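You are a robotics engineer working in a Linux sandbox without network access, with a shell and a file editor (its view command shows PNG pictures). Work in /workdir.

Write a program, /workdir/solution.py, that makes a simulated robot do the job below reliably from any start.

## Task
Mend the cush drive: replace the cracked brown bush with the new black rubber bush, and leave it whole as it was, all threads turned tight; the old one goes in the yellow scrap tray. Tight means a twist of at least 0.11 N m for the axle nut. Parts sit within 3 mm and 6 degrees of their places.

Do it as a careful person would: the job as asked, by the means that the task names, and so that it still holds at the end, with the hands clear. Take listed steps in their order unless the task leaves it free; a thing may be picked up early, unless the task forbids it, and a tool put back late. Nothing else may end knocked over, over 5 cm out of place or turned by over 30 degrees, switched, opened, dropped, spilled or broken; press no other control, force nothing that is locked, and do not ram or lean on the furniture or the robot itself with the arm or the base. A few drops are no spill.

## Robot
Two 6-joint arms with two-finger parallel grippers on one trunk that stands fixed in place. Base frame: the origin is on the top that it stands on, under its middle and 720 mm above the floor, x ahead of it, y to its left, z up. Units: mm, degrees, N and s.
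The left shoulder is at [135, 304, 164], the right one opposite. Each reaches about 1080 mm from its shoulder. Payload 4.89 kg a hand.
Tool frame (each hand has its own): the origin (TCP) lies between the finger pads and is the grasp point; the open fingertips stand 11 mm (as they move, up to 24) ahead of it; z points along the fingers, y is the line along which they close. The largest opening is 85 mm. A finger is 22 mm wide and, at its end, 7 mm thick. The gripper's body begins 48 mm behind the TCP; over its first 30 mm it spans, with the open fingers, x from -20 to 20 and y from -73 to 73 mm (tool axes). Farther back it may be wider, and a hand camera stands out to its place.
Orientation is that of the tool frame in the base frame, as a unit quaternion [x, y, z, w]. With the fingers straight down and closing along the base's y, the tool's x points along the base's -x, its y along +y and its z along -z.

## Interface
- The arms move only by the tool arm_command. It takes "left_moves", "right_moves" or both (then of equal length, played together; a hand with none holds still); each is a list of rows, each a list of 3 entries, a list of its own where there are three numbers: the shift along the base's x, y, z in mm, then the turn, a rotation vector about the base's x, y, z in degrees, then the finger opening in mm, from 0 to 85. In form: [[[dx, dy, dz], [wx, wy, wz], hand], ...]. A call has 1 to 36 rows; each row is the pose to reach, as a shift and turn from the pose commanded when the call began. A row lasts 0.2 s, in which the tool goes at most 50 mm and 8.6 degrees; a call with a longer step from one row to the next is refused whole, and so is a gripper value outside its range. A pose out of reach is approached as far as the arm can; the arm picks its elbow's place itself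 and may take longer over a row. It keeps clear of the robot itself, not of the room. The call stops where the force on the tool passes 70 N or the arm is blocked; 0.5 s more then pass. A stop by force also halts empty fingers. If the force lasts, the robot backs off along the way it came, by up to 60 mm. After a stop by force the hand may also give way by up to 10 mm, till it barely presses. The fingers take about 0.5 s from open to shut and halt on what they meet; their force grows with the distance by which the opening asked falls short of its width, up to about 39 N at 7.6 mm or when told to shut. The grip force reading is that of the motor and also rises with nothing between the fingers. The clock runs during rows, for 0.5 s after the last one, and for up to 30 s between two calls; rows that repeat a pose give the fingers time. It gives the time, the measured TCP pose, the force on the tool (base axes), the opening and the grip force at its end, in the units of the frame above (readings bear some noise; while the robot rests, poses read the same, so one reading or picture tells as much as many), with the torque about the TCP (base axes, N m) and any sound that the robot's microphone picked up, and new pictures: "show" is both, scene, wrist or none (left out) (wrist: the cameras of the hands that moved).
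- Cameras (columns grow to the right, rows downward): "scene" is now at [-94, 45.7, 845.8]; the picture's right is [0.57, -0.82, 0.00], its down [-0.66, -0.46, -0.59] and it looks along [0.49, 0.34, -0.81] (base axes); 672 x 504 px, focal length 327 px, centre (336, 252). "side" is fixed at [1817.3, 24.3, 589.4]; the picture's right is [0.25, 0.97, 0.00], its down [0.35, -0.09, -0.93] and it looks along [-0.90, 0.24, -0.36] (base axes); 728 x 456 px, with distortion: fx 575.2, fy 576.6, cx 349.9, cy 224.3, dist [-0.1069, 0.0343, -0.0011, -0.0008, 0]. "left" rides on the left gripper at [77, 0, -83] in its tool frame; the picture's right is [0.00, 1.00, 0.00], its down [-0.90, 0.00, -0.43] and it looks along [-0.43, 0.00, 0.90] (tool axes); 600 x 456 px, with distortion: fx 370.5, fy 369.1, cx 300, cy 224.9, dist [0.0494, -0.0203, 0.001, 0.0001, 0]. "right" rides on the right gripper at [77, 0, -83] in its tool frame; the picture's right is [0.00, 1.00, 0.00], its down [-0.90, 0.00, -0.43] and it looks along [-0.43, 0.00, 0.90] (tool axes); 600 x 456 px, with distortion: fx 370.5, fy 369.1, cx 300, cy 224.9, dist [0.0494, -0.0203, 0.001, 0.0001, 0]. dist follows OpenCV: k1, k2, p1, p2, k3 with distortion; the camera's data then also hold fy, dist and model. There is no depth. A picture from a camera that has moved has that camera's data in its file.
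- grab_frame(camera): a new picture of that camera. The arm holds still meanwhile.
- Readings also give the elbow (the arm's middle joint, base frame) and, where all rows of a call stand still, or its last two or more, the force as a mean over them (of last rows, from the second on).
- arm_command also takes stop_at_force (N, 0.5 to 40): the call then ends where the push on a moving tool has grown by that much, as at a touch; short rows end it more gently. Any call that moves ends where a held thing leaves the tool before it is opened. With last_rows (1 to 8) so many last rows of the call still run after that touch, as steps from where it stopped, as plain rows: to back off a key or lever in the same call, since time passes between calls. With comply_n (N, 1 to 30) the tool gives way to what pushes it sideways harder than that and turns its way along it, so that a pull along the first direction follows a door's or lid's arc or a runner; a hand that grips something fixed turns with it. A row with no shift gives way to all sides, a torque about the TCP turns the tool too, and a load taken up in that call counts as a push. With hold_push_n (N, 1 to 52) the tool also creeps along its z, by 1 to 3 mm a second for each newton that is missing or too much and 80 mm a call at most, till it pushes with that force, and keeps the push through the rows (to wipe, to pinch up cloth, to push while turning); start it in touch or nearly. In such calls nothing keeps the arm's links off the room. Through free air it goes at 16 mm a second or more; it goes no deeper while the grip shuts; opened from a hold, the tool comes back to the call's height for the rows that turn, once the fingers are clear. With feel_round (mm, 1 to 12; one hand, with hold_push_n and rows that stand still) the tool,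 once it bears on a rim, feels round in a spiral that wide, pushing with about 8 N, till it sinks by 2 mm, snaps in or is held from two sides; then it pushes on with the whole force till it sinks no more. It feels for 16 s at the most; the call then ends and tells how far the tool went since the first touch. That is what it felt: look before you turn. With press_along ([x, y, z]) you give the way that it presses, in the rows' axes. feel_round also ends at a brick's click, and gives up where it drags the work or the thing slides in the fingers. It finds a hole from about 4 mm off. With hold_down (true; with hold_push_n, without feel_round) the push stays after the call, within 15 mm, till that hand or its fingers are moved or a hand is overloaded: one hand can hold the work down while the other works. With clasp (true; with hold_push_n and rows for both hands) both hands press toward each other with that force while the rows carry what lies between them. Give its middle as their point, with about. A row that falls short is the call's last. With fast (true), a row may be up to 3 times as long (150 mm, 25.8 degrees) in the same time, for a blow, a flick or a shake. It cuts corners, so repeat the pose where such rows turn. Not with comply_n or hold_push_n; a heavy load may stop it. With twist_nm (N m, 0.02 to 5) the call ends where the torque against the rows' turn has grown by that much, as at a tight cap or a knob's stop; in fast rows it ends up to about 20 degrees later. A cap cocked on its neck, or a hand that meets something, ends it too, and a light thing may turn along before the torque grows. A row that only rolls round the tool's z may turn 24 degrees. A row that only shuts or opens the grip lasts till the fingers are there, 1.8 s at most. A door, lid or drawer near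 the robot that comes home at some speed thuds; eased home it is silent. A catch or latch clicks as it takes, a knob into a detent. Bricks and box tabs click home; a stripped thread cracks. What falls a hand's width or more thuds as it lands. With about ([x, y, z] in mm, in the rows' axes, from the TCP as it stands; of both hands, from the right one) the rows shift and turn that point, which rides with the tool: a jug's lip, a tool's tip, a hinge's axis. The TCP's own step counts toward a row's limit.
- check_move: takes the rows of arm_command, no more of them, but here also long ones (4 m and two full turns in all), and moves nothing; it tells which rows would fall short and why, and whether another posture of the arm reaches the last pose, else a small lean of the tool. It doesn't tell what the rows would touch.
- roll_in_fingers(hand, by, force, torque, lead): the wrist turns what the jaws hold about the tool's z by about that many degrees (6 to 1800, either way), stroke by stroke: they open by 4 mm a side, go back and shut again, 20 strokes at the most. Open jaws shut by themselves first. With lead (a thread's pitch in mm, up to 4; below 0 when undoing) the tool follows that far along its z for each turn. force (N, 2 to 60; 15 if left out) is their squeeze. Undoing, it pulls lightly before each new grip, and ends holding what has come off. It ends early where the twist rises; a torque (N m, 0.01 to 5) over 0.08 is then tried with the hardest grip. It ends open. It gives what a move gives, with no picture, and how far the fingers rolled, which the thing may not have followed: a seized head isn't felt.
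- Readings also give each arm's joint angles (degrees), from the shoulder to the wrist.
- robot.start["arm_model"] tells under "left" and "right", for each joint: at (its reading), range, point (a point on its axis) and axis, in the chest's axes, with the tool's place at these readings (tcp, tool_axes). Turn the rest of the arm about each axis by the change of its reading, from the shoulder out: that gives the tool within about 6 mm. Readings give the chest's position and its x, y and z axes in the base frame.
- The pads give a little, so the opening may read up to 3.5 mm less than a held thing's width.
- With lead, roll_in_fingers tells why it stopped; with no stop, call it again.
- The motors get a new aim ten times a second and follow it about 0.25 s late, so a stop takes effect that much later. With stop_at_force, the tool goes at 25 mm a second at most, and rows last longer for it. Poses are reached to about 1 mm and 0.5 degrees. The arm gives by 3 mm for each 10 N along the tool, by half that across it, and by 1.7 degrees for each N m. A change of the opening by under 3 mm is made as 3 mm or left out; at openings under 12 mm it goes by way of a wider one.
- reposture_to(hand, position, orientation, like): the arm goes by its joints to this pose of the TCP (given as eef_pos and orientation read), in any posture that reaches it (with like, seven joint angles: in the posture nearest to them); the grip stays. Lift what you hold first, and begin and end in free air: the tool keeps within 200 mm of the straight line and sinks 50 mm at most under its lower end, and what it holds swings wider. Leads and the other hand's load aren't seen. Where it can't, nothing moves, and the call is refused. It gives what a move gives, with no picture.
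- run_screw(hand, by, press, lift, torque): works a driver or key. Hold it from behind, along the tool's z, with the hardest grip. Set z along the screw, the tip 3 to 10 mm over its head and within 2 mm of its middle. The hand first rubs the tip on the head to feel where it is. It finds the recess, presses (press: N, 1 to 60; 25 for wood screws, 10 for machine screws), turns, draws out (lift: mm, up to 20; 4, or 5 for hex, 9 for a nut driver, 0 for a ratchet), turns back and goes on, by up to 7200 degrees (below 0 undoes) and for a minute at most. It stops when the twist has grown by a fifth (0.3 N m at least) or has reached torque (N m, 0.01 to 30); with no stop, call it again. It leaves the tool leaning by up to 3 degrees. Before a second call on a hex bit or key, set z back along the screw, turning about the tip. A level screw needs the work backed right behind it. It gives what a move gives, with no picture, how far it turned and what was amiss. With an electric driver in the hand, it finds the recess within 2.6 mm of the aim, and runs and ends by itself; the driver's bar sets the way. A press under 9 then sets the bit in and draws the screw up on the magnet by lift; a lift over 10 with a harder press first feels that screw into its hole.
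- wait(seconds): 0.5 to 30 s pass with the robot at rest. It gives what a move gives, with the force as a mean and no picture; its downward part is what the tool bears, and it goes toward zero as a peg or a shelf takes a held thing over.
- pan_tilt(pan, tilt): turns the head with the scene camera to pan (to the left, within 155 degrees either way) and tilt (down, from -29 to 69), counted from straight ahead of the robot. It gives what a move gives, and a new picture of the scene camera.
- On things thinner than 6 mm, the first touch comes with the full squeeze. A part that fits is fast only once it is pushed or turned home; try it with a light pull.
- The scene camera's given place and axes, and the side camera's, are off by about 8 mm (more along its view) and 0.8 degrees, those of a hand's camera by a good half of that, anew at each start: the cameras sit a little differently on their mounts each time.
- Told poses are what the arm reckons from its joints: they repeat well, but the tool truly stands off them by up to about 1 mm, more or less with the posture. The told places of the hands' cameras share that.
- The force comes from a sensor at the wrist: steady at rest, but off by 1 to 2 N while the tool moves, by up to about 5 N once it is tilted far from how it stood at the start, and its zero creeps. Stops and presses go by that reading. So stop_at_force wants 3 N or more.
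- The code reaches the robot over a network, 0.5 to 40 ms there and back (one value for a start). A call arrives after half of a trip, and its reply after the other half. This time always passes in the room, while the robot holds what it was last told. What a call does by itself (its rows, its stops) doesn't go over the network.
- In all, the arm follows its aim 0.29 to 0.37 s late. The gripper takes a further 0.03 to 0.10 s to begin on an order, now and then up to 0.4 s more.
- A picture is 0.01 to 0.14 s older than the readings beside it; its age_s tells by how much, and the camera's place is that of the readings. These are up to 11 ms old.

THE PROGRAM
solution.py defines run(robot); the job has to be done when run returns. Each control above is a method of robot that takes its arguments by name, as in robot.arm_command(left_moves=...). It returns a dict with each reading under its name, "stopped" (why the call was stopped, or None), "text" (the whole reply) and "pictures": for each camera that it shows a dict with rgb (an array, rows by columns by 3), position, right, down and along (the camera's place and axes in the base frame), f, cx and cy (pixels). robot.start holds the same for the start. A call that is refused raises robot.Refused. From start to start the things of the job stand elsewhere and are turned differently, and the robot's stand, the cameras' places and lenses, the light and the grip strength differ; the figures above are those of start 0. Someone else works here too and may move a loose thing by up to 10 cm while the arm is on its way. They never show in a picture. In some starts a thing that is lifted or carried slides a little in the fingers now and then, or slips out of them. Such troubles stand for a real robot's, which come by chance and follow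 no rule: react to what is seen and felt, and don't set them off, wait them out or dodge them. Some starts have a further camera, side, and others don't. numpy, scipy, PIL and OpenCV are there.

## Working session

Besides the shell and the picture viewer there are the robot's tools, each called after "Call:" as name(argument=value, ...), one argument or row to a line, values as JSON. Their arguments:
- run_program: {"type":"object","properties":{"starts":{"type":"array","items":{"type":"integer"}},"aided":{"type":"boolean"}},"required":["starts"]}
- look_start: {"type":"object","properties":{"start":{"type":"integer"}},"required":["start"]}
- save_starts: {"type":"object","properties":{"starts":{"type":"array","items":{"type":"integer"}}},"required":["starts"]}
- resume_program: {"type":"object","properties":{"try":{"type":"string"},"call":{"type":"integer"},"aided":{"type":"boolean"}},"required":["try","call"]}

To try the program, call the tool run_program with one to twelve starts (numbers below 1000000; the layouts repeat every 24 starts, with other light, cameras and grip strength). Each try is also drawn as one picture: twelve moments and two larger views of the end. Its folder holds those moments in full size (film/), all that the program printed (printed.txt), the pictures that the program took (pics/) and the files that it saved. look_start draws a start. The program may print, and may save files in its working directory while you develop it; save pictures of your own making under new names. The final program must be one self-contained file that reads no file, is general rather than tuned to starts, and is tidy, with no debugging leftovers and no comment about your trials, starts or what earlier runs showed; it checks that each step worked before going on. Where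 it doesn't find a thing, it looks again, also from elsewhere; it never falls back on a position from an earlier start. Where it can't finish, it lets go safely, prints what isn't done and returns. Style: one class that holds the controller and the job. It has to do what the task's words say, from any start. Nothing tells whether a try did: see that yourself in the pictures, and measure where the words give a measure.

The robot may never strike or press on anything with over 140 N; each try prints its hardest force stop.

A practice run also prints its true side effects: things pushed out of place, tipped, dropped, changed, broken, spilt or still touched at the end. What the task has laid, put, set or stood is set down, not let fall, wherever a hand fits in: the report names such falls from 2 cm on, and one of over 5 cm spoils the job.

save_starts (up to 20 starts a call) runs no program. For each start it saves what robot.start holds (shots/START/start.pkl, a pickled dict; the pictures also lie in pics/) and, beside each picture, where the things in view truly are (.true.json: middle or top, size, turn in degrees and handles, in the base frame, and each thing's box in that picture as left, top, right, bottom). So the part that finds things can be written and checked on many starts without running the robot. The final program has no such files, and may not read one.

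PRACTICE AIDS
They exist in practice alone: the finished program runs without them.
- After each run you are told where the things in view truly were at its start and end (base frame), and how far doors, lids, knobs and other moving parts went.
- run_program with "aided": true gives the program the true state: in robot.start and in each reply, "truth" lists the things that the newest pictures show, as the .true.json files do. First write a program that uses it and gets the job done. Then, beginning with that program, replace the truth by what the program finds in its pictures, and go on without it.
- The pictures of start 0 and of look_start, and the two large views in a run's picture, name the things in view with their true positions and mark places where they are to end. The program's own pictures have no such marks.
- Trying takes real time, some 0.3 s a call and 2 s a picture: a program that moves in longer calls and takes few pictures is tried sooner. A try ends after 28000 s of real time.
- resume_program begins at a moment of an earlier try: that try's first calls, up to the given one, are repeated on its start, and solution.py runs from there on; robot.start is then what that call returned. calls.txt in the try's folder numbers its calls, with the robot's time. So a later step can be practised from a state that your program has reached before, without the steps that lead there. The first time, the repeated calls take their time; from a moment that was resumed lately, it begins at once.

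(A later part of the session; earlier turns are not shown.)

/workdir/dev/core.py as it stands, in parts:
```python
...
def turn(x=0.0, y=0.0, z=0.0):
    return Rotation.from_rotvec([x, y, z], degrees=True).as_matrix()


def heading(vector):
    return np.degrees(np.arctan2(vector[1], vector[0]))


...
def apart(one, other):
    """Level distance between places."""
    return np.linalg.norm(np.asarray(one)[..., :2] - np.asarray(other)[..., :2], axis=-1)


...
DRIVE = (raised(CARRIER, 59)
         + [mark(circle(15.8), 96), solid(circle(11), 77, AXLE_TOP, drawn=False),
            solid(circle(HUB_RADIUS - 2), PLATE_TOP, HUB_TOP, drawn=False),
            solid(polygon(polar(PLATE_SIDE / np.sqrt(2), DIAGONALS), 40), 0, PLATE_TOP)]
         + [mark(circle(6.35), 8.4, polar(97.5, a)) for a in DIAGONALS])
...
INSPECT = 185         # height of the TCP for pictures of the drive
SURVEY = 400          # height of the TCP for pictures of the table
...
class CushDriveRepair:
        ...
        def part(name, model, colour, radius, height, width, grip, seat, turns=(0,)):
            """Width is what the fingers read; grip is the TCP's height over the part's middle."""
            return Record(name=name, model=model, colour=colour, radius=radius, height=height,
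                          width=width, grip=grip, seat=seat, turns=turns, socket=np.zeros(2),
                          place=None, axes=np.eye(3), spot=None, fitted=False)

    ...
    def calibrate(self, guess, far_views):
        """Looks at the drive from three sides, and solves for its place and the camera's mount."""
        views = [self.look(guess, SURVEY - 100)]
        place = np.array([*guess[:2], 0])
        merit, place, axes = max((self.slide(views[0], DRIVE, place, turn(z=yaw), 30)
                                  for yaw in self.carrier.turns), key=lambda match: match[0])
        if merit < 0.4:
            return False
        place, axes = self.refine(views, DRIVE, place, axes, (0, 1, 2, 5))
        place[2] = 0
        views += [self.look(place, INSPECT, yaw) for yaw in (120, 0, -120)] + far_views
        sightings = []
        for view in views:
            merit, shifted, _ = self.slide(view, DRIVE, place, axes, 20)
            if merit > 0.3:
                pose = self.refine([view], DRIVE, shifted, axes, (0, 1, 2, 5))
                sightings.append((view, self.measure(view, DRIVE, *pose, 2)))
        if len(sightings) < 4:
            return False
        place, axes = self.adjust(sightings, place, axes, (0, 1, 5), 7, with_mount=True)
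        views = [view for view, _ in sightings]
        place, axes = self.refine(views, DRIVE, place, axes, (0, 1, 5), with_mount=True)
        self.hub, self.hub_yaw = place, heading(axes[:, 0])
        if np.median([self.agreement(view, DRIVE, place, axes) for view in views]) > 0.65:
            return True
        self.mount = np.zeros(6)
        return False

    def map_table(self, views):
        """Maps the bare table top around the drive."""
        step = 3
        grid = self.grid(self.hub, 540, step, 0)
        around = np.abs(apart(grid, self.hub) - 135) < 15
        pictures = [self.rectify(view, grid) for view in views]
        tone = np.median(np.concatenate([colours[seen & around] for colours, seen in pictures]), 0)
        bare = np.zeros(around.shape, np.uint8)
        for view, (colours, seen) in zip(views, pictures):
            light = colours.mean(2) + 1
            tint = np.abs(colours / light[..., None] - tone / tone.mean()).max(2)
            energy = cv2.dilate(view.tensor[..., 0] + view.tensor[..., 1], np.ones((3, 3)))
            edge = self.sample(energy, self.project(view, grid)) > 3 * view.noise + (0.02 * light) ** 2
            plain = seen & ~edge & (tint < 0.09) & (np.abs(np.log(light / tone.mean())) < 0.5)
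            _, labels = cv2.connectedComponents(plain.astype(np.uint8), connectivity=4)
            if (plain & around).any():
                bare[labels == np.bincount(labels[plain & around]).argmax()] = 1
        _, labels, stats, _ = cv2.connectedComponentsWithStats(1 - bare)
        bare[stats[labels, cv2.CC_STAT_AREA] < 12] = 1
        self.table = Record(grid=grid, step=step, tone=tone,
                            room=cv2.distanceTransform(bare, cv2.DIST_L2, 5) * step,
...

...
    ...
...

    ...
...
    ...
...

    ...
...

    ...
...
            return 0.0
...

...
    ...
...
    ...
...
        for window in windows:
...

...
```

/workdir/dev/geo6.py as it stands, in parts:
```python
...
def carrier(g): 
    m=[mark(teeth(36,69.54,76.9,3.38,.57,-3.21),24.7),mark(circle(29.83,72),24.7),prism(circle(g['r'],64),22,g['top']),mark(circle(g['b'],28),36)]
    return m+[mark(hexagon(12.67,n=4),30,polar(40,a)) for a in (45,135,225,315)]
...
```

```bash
                            beyond=cv2.distanceTransform(1 - bare, cv2.DIST_L2, 5) * step)

    def beyond_table(self, points):
        """How far places lie outside the table top that was seen bare."""
        cells = np.round((points[..., :2] - self.table.grid[0, 0, :2]) / self.table.step).astype(int)
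        cells = np.clip(cells, 0, len(self.table.grid) - 1)
        return self.table.beyond[cells[..., 1], cells[..., 0]]

    def on_plate(self, points, margin=0):
        local = (points[..., :2] - self.hub[:2]) @ turn(z=self.hub_yaw)[:2, :2]
        return np.abs(local).max(-1) < PLATE_SIDE / 2 + margin

    def in_tray(self, points, margin):
        local = (points[..., :2] - self.tray.place[:2]) @ turn(z=self.tray.yaw)[:2, :2]
        return (np.abs(local) < np.array([65, 50]) - margin).all(-1)

    def support(self, points):
        """Height of what a loose thing would rest on."""
        radius = apart(points, self.hub)
        return np.select([(radius < SPROCKET_RADIUS - 3) & self.carrier.fitted, radius < HUB_RADIUS,
                          self.on_plate(points), self.in_tray(points, 3)],
                         [SPROCKET_TOP, HUB_TOP, PLATE_TOP, TRAY_FLOOR], 0.0)

    def relief(self, points, but):
        """Height of the obstacles at some places; unknown ground is taken to rise steeply."""
        radius = apart(points, self.hub)
        known = self.on_plate(points, 15) | self.in_tray(points, -15)
        heights = [np.where(known, 0, 1.8 * self.beyond_table(points)),
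                   self.on_plate(points) * 13.0, (radius < 25) * (AXLE_TOP + 8.0),
                   (radius < SPROCKET_RADIUS + 3) * (SPROCKET_TOP if self.carrier.fitted else HUB_TOP),
                   (self.in_tray(points, -6) & ~self.in_tray(points, 8)) * float(TRAY_RIM)]
        for other in self.parts:
            if other is not but and other.place is not None:
                heights.append((apart(points, other.place) < other.radius + 4) * (other.place[2] + other.height / 2))
        return np.max(heights, 0)

    def free_spot(self, part):
        """A bare spot near the drive, and no farther left, since the forearm juts out that way."""
        grid, room = self.table.grid, self.table.room
        for other in self.parts + self.blocked:
            if other is not part:
                for place in (other.place, getattr(other, "spot", None)):
                    if place is not None:
                        room = np.minimum(room, apart(grid, place) - other.radius)
        room = np.minimum(room, apart(grid, self.tray.place) - 80)
        ample = part.radius + (25 if part is self.carrier else 45)
        cost = (apart(grid, self.hub) + 8 * np.maximum(ample - room, 0)
                + 8 * np.maximum(grid[..., 1] - self.hub[1] - 20, 0) + np.maximum(grid[..., 0] - self.hub[0], 0))
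        cost[room < max(part.radius + 5, 30)] = np.inf
        if np.isinf(cost.min()):
            raise RuntimeError(f"there is no room for the {part.name}")
        return grid[np.unravel_index(cost.argmin(), cost.shape)][:2]

    @staticmethod
    def yellow(colours):
        green, blue = colours[..., 1], colours[..., 2]
        return green - blue > 0.42 * (green + blue) + 5

    def over_tray(self, view):
        grid = self.grid(view.tcp, 36, 2, TRAY_FLOOR)
        colours, seen = self.rectify(view, grid)
        return self.yellow(colours[seen & (grid[..., 2] > 0)]).mean() > 0.8

    def locate_tray(self, views=()):
        """Finds the yellow tray in the given pictures, from above its last place, or from afar."""
        def pictures():
            yield from views
            if self.tray is not None:
                yield self.look(self.tray.place, 230)
            for vantage in VANTAGES:
                yield self.look(vantage, SURVEY)

        for view in pictures():
            grid = self.grid(view.tcp, 600, 3, TRAY_RIM / 2)
            colours, seen = self.rectify(view, grid)
            _, labels, stats, _ = cv2.connectedComponentsWithStats((self.yellow(colours) & seen).astype(np.uint8))
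            for label in 1 + np.argsort(-stats[1:, cv2.CC_STAT_AREA])[:3]:
                blob = labels == label
                middle, sides, angle = cv2.minAreaRect(grid[blob][:, :2].astype(np.float32))
                whole = seen[cv2.dilate(blob.astype(np.uint8), np.ones((3, 3))) > 0].mean() > 0.99
                if whole and 90 < min(sides) < 135 and 120 < max(sides) < 175 and 9 * blob.sum() > 0.7 * np.prod(sides):
                    self.tray = Record(place=np.array([*middle, 0]), yaw=wrap(angle + 90 * (sides[1] > sides[0]), 180))
                    return
        raise RuntimeError("the scrap tray isn't found")

    def find_cracked_bush(self):
        """Tells the brown bush from the black ones in the open hub."""
        sockets = polar(PIN_CIRCLE, self.hub_yaw + np.array(DIAGONALS))
        rim = polar(9.5, np.arange(0, 360, 20))
        top = self.old_bush.seat + self.old_bush.height / 2
        for yaw in (0, 90, -90):
            view = self.look(self.hub, INSPECT, yaw)
            warmth = [self.warmth(self.colour_at(view, np.c_[self.hub[:2] + socket + rim, np.full(len(rim), top)]))
                      for socket in sockets]
            if max(warmth) > sorted(warmth)[-2] + 0.15:
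                self.old_bush.socket = self.new_bush.socket = sockets[np.argmax(warmth)]
                self.old_bush.place = self.seat_of(self.old_bush)
                return
        raise RuntimeError("no brown bush is seen in the hub")

    def locate(self, part, views=()):
        """Finds a part where it should be, else around there, else anywhere on the table."""
        last = part.place
        seatable = last is not None and apart(last, self.seat_of(part)) < 25
        if seatable and self.see_fitted(part):
            return
        if last is not None and not seatable and self.see_loose(part, last):
            return

        def pictures():
            yield from views
            if last is not None:
                for yaw in (0, 150, -90):
                    yield self.look(last, 250, yaw)
            for vantage in VANTAGES:
                yield self.look(vantage, SURVEY)

        part.fitted = False
        for view in pictures():
            if any(self.see_loose(part, guess) for guess in self.candidates(view, part)):
                return
        if last is None or not self.see_fitted(part):
            raise RuntimeError(f"the {part.name} isn't found")

    def see_fitted(self, part):
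        """Looks for a part on the axle or in its socket, at any height."""
        seat = self.seat_of(part)
        if part.model is BUSH:
            view = self.look(seat, CRUISE, wrap(heading(part.socket) + 90, 180))
            post, reach = solid(circle(16), 0, HUB_TOP, drawn=False), 14
        else:
            view = self.look(seat, INSPECT)
            post, reach = solid(circle(6), 0, AXLE_TOP, drawn=False), min(AXLE_TOP + 4 - seat[2], 20)
        turns = self.hub_yaw + np.arange(-10, 11, 2.5) if part is self.carrier else part.turns
        part.fitted = False
        for rises in (np.arange(-2, 3), np.arange(3, reach)):
            poses = [(part.model + raised([post], -seat[2] - rise), seat + [0, 0, rise], turn(z=yaw))
                     for rise in rises for yaw in turns]
            model, place, axes = max(poses, key=lambda pose: self.agreement(view, *pose))
            place, axes = self.refine([view], model, place, axes, (2, 5) if len(turns) > 1 else (2,), (2, 1.5))
            if self.agreement(view, model, place, axes) > 0.45 and self.right_colour(view, part, place, axes):
                part.place, part.axes, part.fitted = place, axes, True
                if self.is_seated(part):
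                    part.place[2] = seat[2]
                return True
        return False

    def see_loose(self, part, guess):
        """Looks closely for a part that lies about near a place."""
        near_drive = apart(guess, self.hub) < 150
        yaw = np.clip(wrap(heading(self.hub - [*guess[:2], 0])), -120, 165) if near_drive else 0
        view = self.look(guess, max(CRUISE, self.support(guess) + 110), yaw)
        merit, place, axes = self.match(view, part, guess, 15)
        if merit < 0.55:
            return False
        if part in (self.nut, self.spacer):
            rival = self.spacer if part is self.nut else self.nut
            if self.match(view, rival, place, 6)[0] > merit:
                return False
        part.place, part.axes, part.fitted = place, axes, False
        return True

    def candidates(self, view, part):
        """The likeliest places of a part in a picture."""
        if part is self.carrier:
            return [place for place in self.sprockets([view], 25) if apart(place, self.hub) > 100]
        found = []
        for cell in self.table.grid[::14, ::14].reshape(-1, 3):
            if self.beyond_table(cell) < 25 or self.support(cell) > 0:
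                pixel = self.project(view, cell + [0, 0, self.support(cell)])
                if self.in_sight(view, pixel):
                    merit, place, _ = self.match(view, part, cell, 24)
                    if merit > 0.4:
                        found.append((merit, place))
        return self.distinct(found, 15)[:3]

    def stances(self, part):
        """The ways a part can rest: its axes, and the height of its middle."""
        base = heading(part.axes[:, 0]) if part is self.carrier else 0
        return [(turn(z=base + yaw), part.height / 2) for yaw in part.turns]

    def match(self, view, part, near, reach):
        """The best fit of a part that rests within reach of a place."""
        best = (0.0, None, None)
        around = near[:2] + np.vstack([[0, 0], polar(reach, np.arange(0, 360, 45))])
        for floor in np.unique(self.support(around)):
            merit, place, axes = max((self.slide(view, part.model, np.array([*near[:2], floor + lift]), axes, reach)
                                      for axes, lift in self.stances(part)), key=lambda match: match[0])
            if merit < 0.35 or self.support(place) != floor:
                continue
            place, axes = self.refine([view], part.model, place, axes, (0, 1, 5) if len(part.turns) > 1 else (0, 1), (2.5, 1.5))
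            merit = self.agreement(view, part.model, place, axes)
            if merit > best[0] and self.right_colour(view, part, place, axes):
                best = (merit, place, axes)
        return best

    @staticmethod
    def warmth(colour):
        return (colour[0] - colour[2]) / (colour[0] + colour[2] + 10)

    def colour_at(self, view, points):
        return np.median(self.sample(view.rgb, self.project(view, points))[:, 0], 0)

    def right_colour(self, view, part, place, axes):
        if part.colour is None:
            return True
        ring = polar(0.72 * part.radius, np.arange(0, 360, 20))
        colour = self.colour_at(view, place + np.c_[ring, np.full(len(ring), part.height / 3)] @ axes.T)
        if self.warmth(colour) > self.warmth(self.table.tone) / 2 + 0.2:
            return part.colour == "warm"
        return part.colour == ("dark" if colour.mean() < 0.5 * self.table.tone.mean() else "steel")

    # ------------------------------------------------------------------ pictures

    def look(self, place, height, yaw=0.0):
        self.travel(place, height, yaw, WIDE_OPEN if self.held is None else self.opening)
        return self.snapshot()

    def snapshot(self):
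        """A picture with its camera's pose, its gradient tensor and its field of edge directions."""
        self.reading = self.robot.grab_frame(camera="left")
        return self.make_view(self.reading["pictures"]["left"], self.tcp, self.tool_axes, self.reading["left_opening"])

    def make_view(self, picture, tcp, tool_axes, opening):
        rgb = cv2.GaussianBlur(np.asarray(picture["rgb"], np.float32), (0, 0), 0.8)
        gx, gy = cv2.Sobel(rgb, -1, 1, 0) / 8, cv2.Sobel(rgb, -1, 0, 1) / 8
        xx, yy, xy = (gx * gx).mean(2), (gy * gy).mean(2), (gx * gy).mean(2)
        noise = 1.5 + 4 * float(np.median(xx + yy))
        lens = np.array([[picture["f"], 0, picture["cx"]], [0, picture.get("fy", picture["f"]), picture["cy"]], [0, 0, 1]])
        return Record(rgb=rgb, tensor=np.dstack([xx, yy, xy]), noise=noise,
                      field=np.dstack([xx - yy, 2 * xy]) / (xx + yy + noise)[..., None],
                      lens=lens, dist=np.array(picture.get("dist", np.zeros(5)), float),
                      eye=tcp + tool_axes @ self.lens_place, axes=self.lens_axes @ tool_axes.T,
                      tcp=tcp, tool_axes=tool_axes, opening=opening)

    def camera(self, view, mount=None):
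        mount = self.mount if mount is None else mount
        return view.eye + mount[:3] @ view.axes, turn(*mount[3:]) @ view.axes

    def project(self, view, points, mount=None):
        eye, axes = self.camera(view, mount)
        local = (points - eye) @ axes.T
        x, y = np.moveaxis(np.clip(local[..., :2] / np.maximum(local[..., 2:], 1), -1.3, 1.3), -1, 0)
        k1, k2, p1, p2, k3 = view.dist
        r = x * x + y * y
        gain = 1 + r * (k1 + r * (k2 + r * k3))
        bent = np.stack([x * gain + 2 * p1 * x * y + p2 * (r + 2 * x * x),
                         y * gain + 2 * p2 * x * y + p1 * (r + 2 * y * y)], -1)
        return bent * np.diag(view.lens)[:2] + view.lens[:2, 2]

    def unproject(self, view, pixel, height):
        eye, axes = self.camera(view)
        ray = np.append(cv2.undistortPoints(pixel.reshape(1, 1, 2), view.lens, view.dist), 1) @ axes
        return eye + ray * (height - eye[2]) / ray[2]

    def in_sight(self, view, pixels):
        """Which pixels lie in the picture and clear of the fingers."""
        tips = [[11, side * view.opening / 2, self.fingertips(view.opening)] for side in (-1, 1)]
        tips = self.project(view, view.tcp + tips @ view.tool_axes.T)
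        u, v = pixels[..., 0], pixels[..., 1]
        rows, columns = view.rgb.shape[:2]
        return ((u > 3) & (u < columns - 4) & (v > 3) & (v < rows - 4)
                & ((v < tips[:, 1].min() - 6) | ((u > tips[0, 0] + 4) & (u < tips[1, 0] - 4))))

    @staticmethod
    def sample(image, pixels, how=cv2.INTER_LINEAR):
        pixels = np.ascontiguousarray(pixels, np.float32).reshape(len(pixels), -1, 2)
        return cv2.remap(image, pixels, None, how, borderMode=cv2.BORDER_REPLICATE)

    @staticmethod
    def grid(middle, half, step, height):
        x, y = np.meshgrid(*[m + np.arange(-half, half + 1, step) for m in middle[:2]])
        return np.dstack([x, y, np.full(x.shape, float(height))])

    def rectify(self, view, grid):
        pixels = self.project(view, grid)
        return self.sample(view.rgb, pixels), self.in_sight(view, pixels)

    # ------------------------------------------------------------------ edge models

    @staticmethod
    def visible_edges(model, eye):
        """Points on a model's edges, and their directions, as seen from a place in its frame."""
        points, directions = [], []
        for body in (body for body in model if body.drawn):
            xy, along = body.outline[0] + body.at, body.outline[1]
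            thickness, distance = body.high - body.low, np.linalg.norm(eye - [*body.at, body.high])
            facing = (eye[0] - xy[:, 0]) * along[:, 1] - (eye[1] - xy[:, 1]) * along[:, 0]
            single = (facing <= 0) | (facing * thickness > 0.008 * distance ** 2)
            for z, face_seen in ((body.high, eye[2] > body.high), (body.low, eye[2] < body.low)):
                keep = single if face_seen else facing > 0
                points.append(np.c_[xy[keep], np.full(keep.sum(), z)])
                directions.append(np.c_[along[keep], np.zeros(keep.sum())])
            if thickness > 7:
                for i in np.nonzero((facing > 0) != np.roll(facing > 0, -1))[0]:
                    count = int(thickness * apart(eye, xy[i]) / distance / 1.5)
                    z = body.low + thickness * (np.arange(count) + 0.5) / max(count, 1)
                    points.append(np.c_[np.tile(xy[i], (count, 1)), z])
                    directions.append(np.tile([0, 0, 1.0], (count, 1)))
        points, directions = np.vstack(points), np.vstack(directions)
        rays = (eye - points) / np.linalg.norm(eye - points, axis=1)[:, None]
        climb = np.where(np.abs(rays[:, 2]) < 1e-3, 1e-3, rays[:, 2])
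        clear = np.ones(len(points), bool)
        for body in model:
            rim = body.outline[0]
            if body.high - body.low < 1 and len(rim) < 100:
                continue
            ends = (np.array([[body.low - 0.1], [body.high - 0.1]]) - points[:, 2]) / climb
            near, far = np.maximum(ends.min(0), 0), np.minimum(ends.max(0), 40 + 2 * (body.high - body.low) + 4 * rim.max())
            lengths = near[:, None] + (far - near)[:, None] * np.linspace(0, 1, 9) ** 2
            x, y = np.moveaxis((points[:, :2] - body.at)[:, None] + lengths[..., None] * rays[:, None, :2], -1, 0)
            radius = np.interp(np.arctan2(y, x), np.arctan2(rim[:, 1], rim[:, 0]), np.hypot(*rim.T), period=2 * np.pi)
            clear &= ~((np.hypot(x, y) < radius - 0.25).any(1) & (far > near))
        return points[clear], directions[clear]

    def edges(self, view, model, place, axes):
        """A model's edge points that a picture shows, their pixels and normals, and their share."""
        points, directions = self.visible_edges(model, (self.camera(view)[0] - place) @ axes)
        pixels = self.project(view, place + points @ axes.T)
        along = self.project(view, place + (points + 0.1 * directions) @ axes.T) - pixels
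        normals = along[:, ::-1] * [1, -1] / (np.linalg.norm(along, axis=1)[:, None] + 1e-9)
        seen = self.in_sight(view, pixels)
        return points[seen], pixels[seen], normals[seen], min(1.0, seen.mean() / 0.6)

    @staticmethod
    def doubled(normals):
        x, y = normals.T
        return np.c_[x * x - y * y, 2 * x * y]

    def agreement(self, view, model, place, axes):
        """How well the picture's edges run along the model's: near 1 if well, near 0 by chance."""
        points, pixels, normals, share = self.edges(view, model, place, axes)
        if len(points) < 10:
            return 0.0
        return share * (self.sample(view.field, pixels)[:, 0] * self.doubled(normals)).sum(1).mean()

    def slide(self, view, model, place, axes, reach):
        """Shifts a model level, within reach, to where it agrees best with the picture."""
        points, pixels, normals, share = self.edges(view, model, place, axes)
        if len(points) < 10:
            return 0.0, place, axes
        middle = place + axes @ points.mean(0)
        pad = int(reach * view.lens[0, 0] / ((middle - view.eye) @ view.axes[2])) + 1
        cells = np.round(pixels).astype(int)
        (left, top), (width, height) = cells.min(0), np.ptp(cells, axis=0) + 1
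        template = np.zeros((height, width, 2), np.float32)
        np.add.at(template, (cells[:, 1] - top, cells[:, 0] - left), self.doubled(normals) / len(points))
        field = cv2.copyMakeBorder(view.field, pad, pad, pad, pad, cv2.BORDER_CONSTANT)
        field = field[top:top + height + 2 * pad, left:left + width + 2 * pad]
        _, merit, _, shift = cv2.minMaxLoc(cv2.matchTemplate(field, template, cv2.TM_CCORR))
        moved = self.unproject(view, self.project(view, middle) + shift - pad, middle[2])
        return share * merit, place + moved - middle, axes

    def measure(self, view, model, place, axes, window):
        """Finds the picture's edge beside each model point: points, pixels, normals, weights."""
        points, pixels, normals, _ = self.edges(view, model, place, axes)
        if not len(points):
            return points, pixels, normals, np.zeros(0)
        steps = np.arange(-window - 0.5, window + 0.6, 0.5)
        xx, yy, xy = np.moveaxis(self.sample(view.tensor, pixels[:, None] + steps[:, None] * normals[:, None], cv2.INTER_CUBIC), -1, 0)
        x, y = normals[:, :1], normals[:, 1:]
        slope = np.sqrt(np.maximum(xx * x * x + yy * y * y + 2 * xy * x * y, 1e-6))
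        peak = (slope[:, 1:-1] >= slope[:, :-2]) & (slope[:, 1:-1] > slope[:, 2:])
        merit = peak * np.sqrt(slope[:, 1:-1]) * np.exp(-(steps[1:-1] / window) ** 2)
        row, best = np.arange(len(points)), merit.argmax(1) + 1
        before, at, after = slope[row, best - 1], slope[row, best], slope[row, best + 1]
        offsets = steps[best] + 0.25 * np.clip((before - after) / np.minimum(before - 2 * at + after, -1e-6), -1, 1)
        weights = peak.any(1) * np.minimum(at ** 2 / ((xx + yy)[row, best] + 3 * view.noise), 1) ** 2
        return points, pixels + offsets[:, None] * normals, normals, weights

    def refine(self, views, model, place, axes, free, windows=(4, 2.5, 1.5), with_mount=False):
        for window in windows:
            sightings = [(view, self.measure(view, model, place, axes, window)) for view in views]
            place, axes = self.adjust(sightings, place, axes, free, window / 3, with_mount)
        return place, axes

    def adjust(self, sightings, place, axes, free, tolerance, with_mount):
        """Robust least squares for the free ones of x, y, z and the turns about them."""
        free = list(free)

        def unpack(values):
            change = np.zeros(6)
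            change[free] = values[:len(free)]
            return place + change[:3], turn(*change[3:]) @ axes, values[len(free):] if with_mount else self.mount

        def misses(values):
            new_place, new_axes, mount = unpack(values)
            return np.concatenate([((self.project(view, new_place + points @ new_axes.T, mount) - pixels) * normals).sum(1)
                                   for view, (points, pixels, normals, _) in sightings])

        values, stiffness = np.zeros(len(free)), np.full(len(free), 0.01)
        if with_mount:
            values, stiffness = np.r_[values, self.mount], np.r_[stiffness, 0.1, 0.1, 0.1, 8, 8, 8]
        for _ in range(3):
            miss = misses(values)
            slopes = np.stack([(misses(values + 0.01 * unit) - miss) / 0.01 for unit in np.eye(len(values))])
            weighted = slopes * np.concatenate([s[3] for _, s in sightings]) / (1 + (miss / tolerance) ** 2)
            values = values - np.linalg.solve(weighted @ slopes.T + np.diag(stiffness), weighted @ miss + stiffness * values)
        place, axes, self.mount = unpack(values)
        return place, axes

    # ------------------------------------------------------------------ the arm

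    @property
    def tcp(self):
        return np.array(self.reading["left_eef_pos"], float)

    @property
    def tool_axes(self):
        return Rotation.from_quat(self.reading["left_orientation"]).as_matrix()

    @property
    def force(self):
        return np.array(self.reading["left_wrist_force"], float)

    @staticmethod
    def attitude(yaw, pitch=0.0):
        return turn(z=yaw) @ turn(y=pitch) @ np.diag([-1.0, 1.0, -1.0])

    @staticmethod
    def fingertips(opening):
        """How far the fingertips stand ahead of the TCP."""
        return np.interp(opening, [20, 32, 45, 60, 85], [24, 23.4, 21.6, 18.8, 10.9])

    def roll_range(self):
        """The yaws that the wrist's last joint allows here."""
        middle = self.yaw - self.reading["left_joint angles"][-1]
        return middle - 166, middle + 166

    def jaws(self, opening):
        self.opening = opening
        self.play([(self.aim, self.yaw, self.pitch)])

    def travel(self, place, height, yaw, opening):
        """Goes over a place through free air; the fingers change their opening only up there."""
        level = max(self.aim[2], height, CRUISE)
        if level > self.aim[2] + 1:
            self.move([*self.aim[:2], level], step=25)
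        self.opening = opening
        if not self.move([*place[:2], level], [*place[:2], height], yaw=yaw, pitch=0.0) and self.held is None:
            raise RuntimeError("the hand was stopped on its way")
        self.trim()

    def trim(self):
        """In free air, draws the pose believed to be commanded toward the measured one."""
        miss = self.tcp - self.aim
        twist = Rotation.from_matrix(self.tool_axes @ self.aim_axes.T).as_rotvec(degrees=True)
        self.aim = self.aim + miss * np.where(np.abs(miss) > 1.3, 1, 0.3)
        self.aim_axes = turn(*twist * np.where(np.abs(twist) > 0.8, 1, 0.3)) @ self.aim_axes

    def align(self, place):
        for _ in range(2):
            if apart(self.tcp, place) > 0.3:
                self.aim = np.array([*self.tcp[:2], self.aim[2]])
                self.move([*place[:2], self.aim[2]])

    def move(self, *points, yaw=None, pitch=None, step=40, pace=7.5, **options):
        """Goes through some points, turning on the way to the first; tells whether it got there."""
        start = np.array([*self.aim, self.yaw, self.pitch])
        angles = [self.yaw if yaw is None else yaw, self.pitch if pitch is None else pitch]
        poses = []
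        for point in points:
            end = np.array([*point, *angles])
            count = np.ceil(max(np.linalg.norm((end - start)[:3]) / step, np.linalg.norm((end - start)[3:]) / pace, 1))
            poses += [(p[:3], p[3], p[4]) for p in np.linspace(start, end, int(count) + 1)[1:]]
            start = end
        return self.play(poses, **options)

    def play(self, poses, **options):
        """Sends poses (place, yaw, pitch) as rows, and keeps track of the commanded pose."""
        for first in range(0, len(poses), 36):
            batch = poses[first:first + 36]
            rows = [[(place - self.aim).tolist(),
                     Rotation.from_matrix(self.attitude(yaw, pitch) @ self.aim_axes.T).as_rotvec(degrees=True).tolist(),
                     float(self.opening)] for place, yaw, pitch in batch]
            joint = self.reading["left_joint angles"]
            self.reading = self.robot.arm_command(left_moves=rows, **options)
            stopped = self.reading["stopped"]
            if stopped and "row's line" in stopped:
                self.aim = np.array([*self.aim[:2], self.tcp[2]])
            elif stopped or "hold_push_n" in options:
                rolled = np.subtract(self.reading["left_joint angles"], joint)
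                rough = self.yaw + rolled[-1] - rolled[0]
                self.aim, self.aim_axes = self.tcp, self.tool_axes
                self.yaw = rough + wrap(heading(self.tool_axes[:, 1]) - 90 - rough)
            else:
                place, self.yaw, self.pitch = batch[-1]
                self.aim, self.aim_axes = np.array(place, float), self.attitude(self.yaw, self.pitch)
            if stopped:
                return False
        return True


def run(robot):
    CushDriveRepair(robot).run()
EOF
cat > dev/dbg.py <<'EOF'


# ---- debugging wrapper
import pickle, traceback, time, builtins
_f = open('log.txt', 'w')
def _log(*a): builtins.print(*a, file=_f, flush=True)
def _fmt(x):
    if isinstance(x, Record): return getattr(x, 'name', None) or getattr(x, 'tag', '?')
    if isinstance(x, np.ndarray): return str(np.round(x, 1).tolist()) if x.size < 4 else ('yaw%.1f tilt%.0f' % (heading(x[:, 0]), np.degrees(np.arccos(np.clip(x[2, 2],-1,1)))) if x.shape == (3, 3) else 'arr')
    if isinstance(x, (list, tuple)): return '(' + ','.join(_fmt(y) for y in x) + ')'
    if isinstance(x, (float, np.floating)): return '%.2f' % x
    return str(x)
class Debug(CushDriveRepair):
    depth = 0; n = 0; quiet = 0
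    def play(s, poses, **k):
        ok = super().play(poses, **k); l = s.reading
        ex = [x for x in l['text'].split('\n') if not x.startswith(('stopped', 't:', 'left', 'right', 'chest', 'head'))]
        _log('  ' * s.depth + '.', l['t'], l['left_eef_pos'], 'y%.1f' % s.yaw, 'e', np.round(s.tcp - s.aim, 1), 'F', l['left_wrist_force'], 'Tz', l['left_ft_torque'][2], 'o', l['left_opening'], k or '', (l['stopped'] or '')[:75].replace('stopped in ','').replace('(left hand)',''), ex or '')
        return ok
    def snapshot(s):
        v = super().snapshot(); s.n += 1; v.tag = 'v%02d' % s.n
        pickle.dump(dict(pic=s.reading['pictures']['left'], tcp=v.tcp, R=v.tool_axes, opening=v.opening, truth=s.reading.get('truth'), mount=s.mount), open('%02d_%s.pkl' % (s.n, s.ctx), 'wb'))
        _log('  ' * s.depth + 'PIC', v.tag, *[(t['name'].split()[-1], t['centre'], t['yaw'], t['tilt']) for t in s.reading.get('truth') or [] if 'centre' in t and (t['centre'][2] < 40 or t['tilt'] > 2)])
        return v
    ctx = ''
def _wrap(name):
    f = getattr(CushDriveRepair, name)
    def g(s, *a, **k):
        if s.quiet: return f(s, *a, **k)
        s.ctx = name + ('_' + a[0].name.split()[-1] if a and hasattr(a[0], 'name') else '')
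        _log('  ' * s.depth + name, _fmt(a)); s.depth += 1; t = time.process_time()
        if name == 'candidates': s.quiet += 1
        try: r = f(s, *a, **k)
        finally:
            s.depth -= 1
            if name == 'candidates': s.quiet -= 1
        extra = _fmt((a[0].place, a[0].axes, a[0].fitted)) if name in ('see_fitted', 'see_loose', 'locate') and a[0].place is not None else _fmt(a[0].offset) if name == 'square_up' else _fmt((s.hub, s.hub_yaw)) + str(np.round(s.mount, 2)) if name == 'calibrate' and s.hub is not None else _fmt((s.tray.place, s.tray.yaw)) if name == 'locate_tray' else ''
        if r is not None or extra: _log('  ' * s.depth + '->', name, _fmt(r), extra, 'cpu%.1f' % (time.process_time() - t))
        return r
    setattr(Debug, name, g)
for _n in DEBUG_NAMES.split(): _wrap(_n)
def run(robot):
    try: Debug(robot).run()
    except Exception:
        _log(traceback.format_exc()); print(traceback.format_exc()[-400:])
EOF
cat > dev/build.sh <<'EOF'
#!/bin/bash
cd /workdir
if [ "$1" = final ]; then cp dev/core.py solution.py; else
{ cat dev/core.py; echo 'DEBUG_NAMES = "survey take_off scrap fit pick lay_aside carry_to_tray set_down insert square_up press_home screw_off screw_on snug sprockets calibrate free_spot locate_tray over_tray find_cracked_bush locate see_fitted see_loose candidates match'" $EXTRA"'"'; cat dev/dbg.py; for f in "${@:2}"; do cat $f; done; } > solution.py; fi
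python3 -m py_compile solution.py
EOF
chmod +x dev/build.sh
cat > dev/off.py <<'EOF'
import sys; sys.path.insert(0,'dev')
from core import *
import pickle,glob,time
def job(start=0):
    r=Record(start=pickle.load(open(f'shots/{start%24}/start.pkl','rb')),Refused=KeyError)
    return CushDriveRepair(r)
def load(j,f):
    f=sorted(glob.glob(f))[0]
    d=pickle.load(open(f,'rb')); v=j.make_view(d['pic'],d['tcp'],d['R'],d['opening']); v.truth=d.get('truth'); v.mount=d.get('mount'); return v
def draw(j,view,model,pos,rot,zoom=3,half=None):
    P,px,n,_=j.edges(view,model,pos,rot)
    c=(px.min(0)+px.max(0))/2; half=half or int((px.max(0)-px.min(0)).max()/2+10)
    M=np.array([[zoom,0,(half-c[0])*zoom],[0,zoom,(half-c[1])*zoom]])
    im=cv2.warpAffine(view.rgb[:,:,::-1].copy(),M,(int(2*half*zoom),)*2,flags=cv2.INTER_CUBIC); im=(255*(im.clip(0,255)/255.)**.7).astype(np.uint8)
    for p in px: cv2.circle(im,tuple(np.round((M@[*p,1])*4).astype(int)),4,(0,0,255),-1,cv2.LINE_AA,2)
    return im
EOF
cat > dev/t2.py <<'EOF'
from off import *
ims=[]
for s in range(1,13):
    j=job(s); vs=[load(j,f'runs/011_start{s}/0{i}*') for i in range(1,6)]
    t=time.time(); g=j.sprockets(vs[:2],0); print(s,[np.round(x[:2]) for x in g],end=' ')
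    it=iter([vs[3],vs[2],vs[3],vs[4]]); j.look=lambda *a: next(it)
    print(j.calibrate(g[0],vs[:2]),np.round(j.hub,1),round(j.hub_yaw,2),np.round(j.mount,1),round(time.time()-t,1),end=' ')
    for part in j.stack: part.place, part.axes, part.fitted = j.seat_of(part), turn(z=j.hub_yaw), True
    j.map_table(vs[:2]); j.locate_tray(vs[:2]); print(np.round(j.tray.place),round(j.tray.yaw),end=' ')
    t=time.time(); c=[j.candidates(v,j.new_bush) for v in vs[:2]]; print([[np.round(p[:2]).tolist() for p in q] for q in c],[t['centre'] for t in vs[0].truth+vs[1].truth if 'black' in t['name'] and t['centre'][2]<20][:1],round(time.time()-t,1))
    j.new_bush.place=(c[0]+c[1])[0]
    im=(j.rectify(vs[0],j.table.grid)[0]*.5+j.rectify(vs[1],j.table.grid)[0]*.5)[:,:,::-1].copy(); im[j.table.room>0,1]+=60
    for part in j.stack:
        part.spot=j.free_spot(part); cv2.circle(im,tuple(((part.spot-j.table.grid[0,0,:2])/3).astype(int)),int(part.radius/3),(0,0,255),1)
    ims.append(cv2.resize(im[80:300,15:345],None,fx=1.4,fy=1.4)[::-1])
cv2.imwrite('tmp/a.png',np.vstack([np.hstack(ims[i:i+4]) for i in (0,4,8)]))
EOF
cd /workdir; PYTHONPATH=dev python3 dev/t2.py
```

```text
Traceback (most recent call last):
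  File "/workdir/dev/t2.py", line 1, in <module>
    from off import *
  File "/workdir/dev/off.py", line 2, in <module>
    from core import *
  File "/workdir/dev/core.py", line 8, in <module>
    import cv2
ModuleNotFoundError: No module named 'cv2'
```

View /workdir/tmp/a.png

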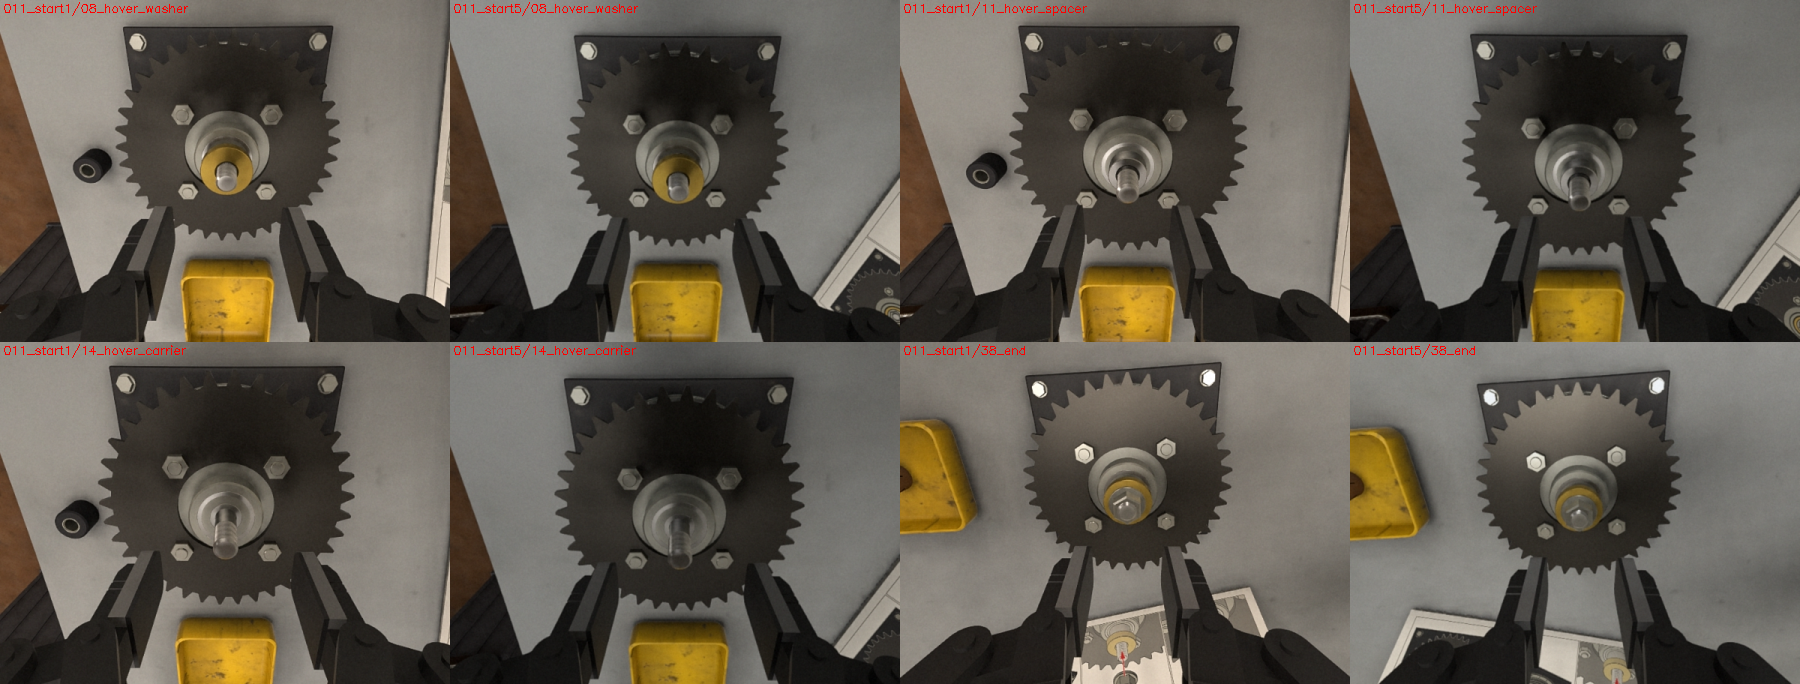

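```bash
cd /workdir; python3 dev/t2.py
```

```text
1 [array([700., 376.])] True [700.2 374.4   0. ] -0.09 [0.4 0.7 7.3 0.1 0.4 0.4] 1.6 [923. 374.   0.] 0 [[[735.0, 250.0], [619.0, 440.0]], [[735.0, 250.0], [632.0, 310.0], [632.0, 440.0]]] [[735.0, 250.0, 12.0]] 1.6
2 [array([704., 368.])] True [700.2 375.    0. ] 0.04 [ 4.  -3.2  6.2  0.3  0.3  0. ] 1.5 [924. 374.   0.] 0 [[[556.0, 406.0], [619.0, 309.0], [711.0, 403.0]], [[632.0, 310.0], [632.0, 441.0], [763.0, 441.0]]] [[556.0, 406.0, 12.0]] 1.4
3 [array([704., 369.])] Traceback (most recent call last):
  File "/workdir/dev/t2.py", line 7, in <module>
    print(j.calibrate(g[0],vs[:2]),np.round(j.hub,1),round(j.hub_yaw,2),np.round(j.mount,1),round(time.time()-t,1),end=' ')
                                   ~~~~~~~~^^^^^^^^^
    return _wrapfunc(a, 'round', decimals=decimals, out=out)
    return _wrapit(obj, method, *args, **kwds)
    result = getattr(arr, method)(*args, **kwds)
TypeError: unsupported operand type(s) for *: 'NoneType' and 'float'
```

```bash
cd /workdir; python3 - <<'EOF'
s=open('dev/core.py').read()
a=s.index("        views = [self.look(guess, SURVEY - 100)]"); b=s.index("        if len(sightings) < 4:")
s=s[:a]+'''        def spot(view, near, yaws):
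            _, *pose = max((self.slide(view, DRIVE, np.array([*near[:2], z]), turn(z=yaw), 25)
                            for yaw in yaws for z in (-8, 0, 8)), key=lambda match: match[0])
            pose = self.refine([view], DRIVE, *pose, (0, 1, 2, 5))
            return pose if self.agreement(view, DRIVE, *pose) > 0.6 else None

        first = self.look(guess, SURVEY - 100)
        pose = spot(first, guess, self.carrier.turns)
        if pose is None:
            return False
        place, axes = np.array([*pose[0][:2], 0]), pose[1]
        sightings = []
        for view in [self.look(place, INSPECT, yaw) for yaw in (120, -120, 0)] + [first] + far_views:
            pose = spot(view, place, [heading(axes[:, 0])])
            if pose is not None:
                sightings.append((view, self.measure(view, DRIVE, *pose, 2)))
'''+s[b:]
s=s.replace("for yaw in (120, -120, 0)]","for yaw in (120, 0, -120)]")
open('dev/core.py','w').write(s)
EOF
python3 dev/t2.py
```

```text
1 [array([700., 376.])] True [700.2 374.4   0. ] -0.09 [0.4 0.7 7.3 0.1 0.4 0.4] 3.6 [923. 374.   0.] 0 [[[735.0, 250.0], [619.0, 440.0]], [[735.0, 250.0], [632.0, 310.0], [632.0, 440.0]]] [[735.0, 250.0, 12.0]] 1.3
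2 [array([704., 368.])] True [700.2 375.    0. ] 0.04 [ 4.  -3.2  6.2  0.3  0.3  0. ] 3.8 [924. 374.   0.] 0 [[[556.0, 406.0], [619.0, 309.0], [711.0, 403.0]], [[632.0, 310.0], [632.0, 441.0], [763.0, 441.0]]] [[556.0, 406.0, 12.0]] 1.5
3 [array([704., 369.])] True [700.6 373.6   0. ] 0.28 [ 1.1 -2.5  9.9 -0.1 -0.1  0.5] 3.9 [926. 374.   0.] 0 [[[429.0, 439.0], [619.0, 308.0], [620.0, 439.0]], [[632.0, 439.0], [763.0, 440.0], [765.0, 309.0]]] [[428.0, 442.0, 12.0]] 1.3
4 [array([704., 431.])] True [700.  424.6   0. ] 0.01 [-5.4  2.1 -6.4 -0.3  0.   0. ] 3.6 [922. 428.   0.] 0 [[[585.0, 341.0], [619.0, 488.0], [710.0, 396.0]], [[633.0, 357.0], [632.0, 487.0], [764.0, 489.0]]] [[585.0, 341.0, 12.0]] 1.2
5 [array([708., 376.])] True [700.3 374.8   0. ] 0.09 [-3.6 -4.2  4.3  0.   0.1  0.3] 3.9 [923. 377.   0.] 0 [[[520.0, 324.0], [623.0, 308.0], [711.0, 402.0]], [[632.0, 440.0], [763.0, 440.0], [671.0, 402.0]]] [[520.0, 324.0, 12.0]] 1.4
6 [array([708., 380.])] True [700.1 375.2   0. ] 0.06 [-5.7 -3.4 -4.6  0.1  0.6  0. ] 3.8 [923. 377.   0.] 0 [[[707.0, 261.0], [622.0, 309.0]], [[707.0, 261.0], [632.0, 441.0], [763.0, 440.0]]] [[707.0, 261.0, 12.0]] 1.4
7 [array([700., 368.])] True [700. 375.   0.] -0.12 [ 2.8 -1.5  4.9  0.4 -0.2 -0.2] 3.7 [924. 374.   0.] 0 [[[435.0, 373.0], [711.0, 402.0]], [[631.0, 441.0], [632.0, 310.0], [763.0, 441.0]]] [[435.0, 372.0, 12.0]] 1.4
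8 [array([703., 373.])] True [699.9 375.4   0. ] 0.05 [-0.4 -0.7 -1.9  0.3 -0.3  0.5] 3.8 [923. 375.   0.] 0 [[[498.0, 267.0], [620.0, 310.0], [711.0, 403.0]], [[632.0, 441.0], [632.0, 310.0], [764.0, 441.0]]] [[498.0, 267.0, 12.0]] 1.5
9 [array([704., 376.])] True [699.7 375.6   0. ] 0.18 [-1.3  1.4 -5.4 -0.  -0.   0.3] 4.0 [925. 378.   0.] 0 [[[625.0, 282.0], [711.0, 403.0]], [[624.0, 282.0], [631.0, 441.0], [762.0, 441.0]]] [[624.0, 281.0, 12.0]] 1.6
10 [array([700., 376.])] True [700.3 375.8   0. ] 0.32 [-3.8  4.9  1.  -0.3 -0.3  0.9] 4.1 [924. 377.   0.] 0 [[[481.0, 335.0], [621.0, 310.0]], [[633.0, 310.0], [632.0, 441.0], [763.0, 442.0]]] [[481.0, 336.0, 12.0]] 1.6
11 [array([704., 376.])] True [700.6 374.7   0. ] 0.09 [-0.4  1.1 -0.8  0.1  0.4 -0.2] 4.1 [925. 376.   0.] 0 [[[514.0, 382.0], [712.0, 402.0]], [[632.0, 310.0], [632.0, 441.0], [764.0, 440.0]]] [[513.0, 382.0, 12.0]] 1.3
12 [array([704., 368.])] True [699.7 374.8   0. ] 0.07 [ 3.6  2.4 -0.7 -0.4 -0.4  0.3] 3.9 [923. 376.   0.] 0 [[[388.0, 364.0], [619.0, 309.0], [711.0, 403.0]], [[632.0, 441.0], [632.0, 310.0], [762.0, 441.0]]] [[388.0, 364.0, 12.0]] 1.5[ WARN:0@68.669] global loadsave.cpp:1063 imwrite_ Unsupported depth image for selected encoder is fallbacked to CV_8U.
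```

View /workdir/tmp/a.png

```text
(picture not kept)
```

```bash
cd /workdir; python3 - <<'EOF'
s=open('dev/core.py').read()
s=s.replace('''        _, labels, stats, _ = cv2.connectedComponentsWithStats(1 - bare)
        bare[stats[labels, cv2.CC_STAT_AREA] < 12] = 1
        self.table = Record(grid=grid, step=step, tone=tone,
                            room=cv2.distanceTransform(bare, cv2.DIST_L2, 5) * step,
                            beyond=cv2.distanceTransform(1 - bare, cv2.DIST_L2, 5) * step)
''','''        bare[self.on_plate(grid)] = 0
        _, labels, stats, _ = cv2.connectedComponentsWithStats(1 - bare)
        areas = stats[labels, cv2.CC_STAT_AREA] * step ** 2
        bare[areas < 100] = 1

        def depth(mask):
            return cv2.distanceTransform(mask.astype(np.uint8), cv2.DIST_L2, 5) * step
        self.table = Record(grid=grid, step=step, tone=tone, room=depth(bare), beyond=depth(1 - bare),
                            inland=depth(bare | (areas < 80000)))
''')
s=s.replace('''        ample = part.radius + (25 if part is self.carrier else 45)
        cost = (apart(grid, self.hub) + 8 * np.maximum(ample - room, 0)
                + 8 * np.maximum(grid[..., 1] - self.hub[1] - 20, 0) + np.maximum(grid[..., 0] - self.hub[0], 0))
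''','''        ample = part.radius + (25 if part is self.carrier else 42)
        cost = (apart(grid, self.hub) + 12 * np.maximum(ample - room, 0)
                + 12 * np.maximum(grid[..., 1] - self.hub[1] - 20, 0) + np.maximum(grid[..., 0] - self.hub[0], 0)
                + 5 * np.maximum(105 - self.table.inland, 0))
''')
s=s.replace('''        """A bare spot near the drive, and no farther left, since the forearm juts out that way."""''','''        """A bare spot near the drive, clear of the table's edges and of the forearm's side."""''')
open('dev/core.py','w').write(s)
EOF
python3 dev/t2.py >/dev/null 2>&1; dev/build.sh dbg
```

```text
(no output)
```

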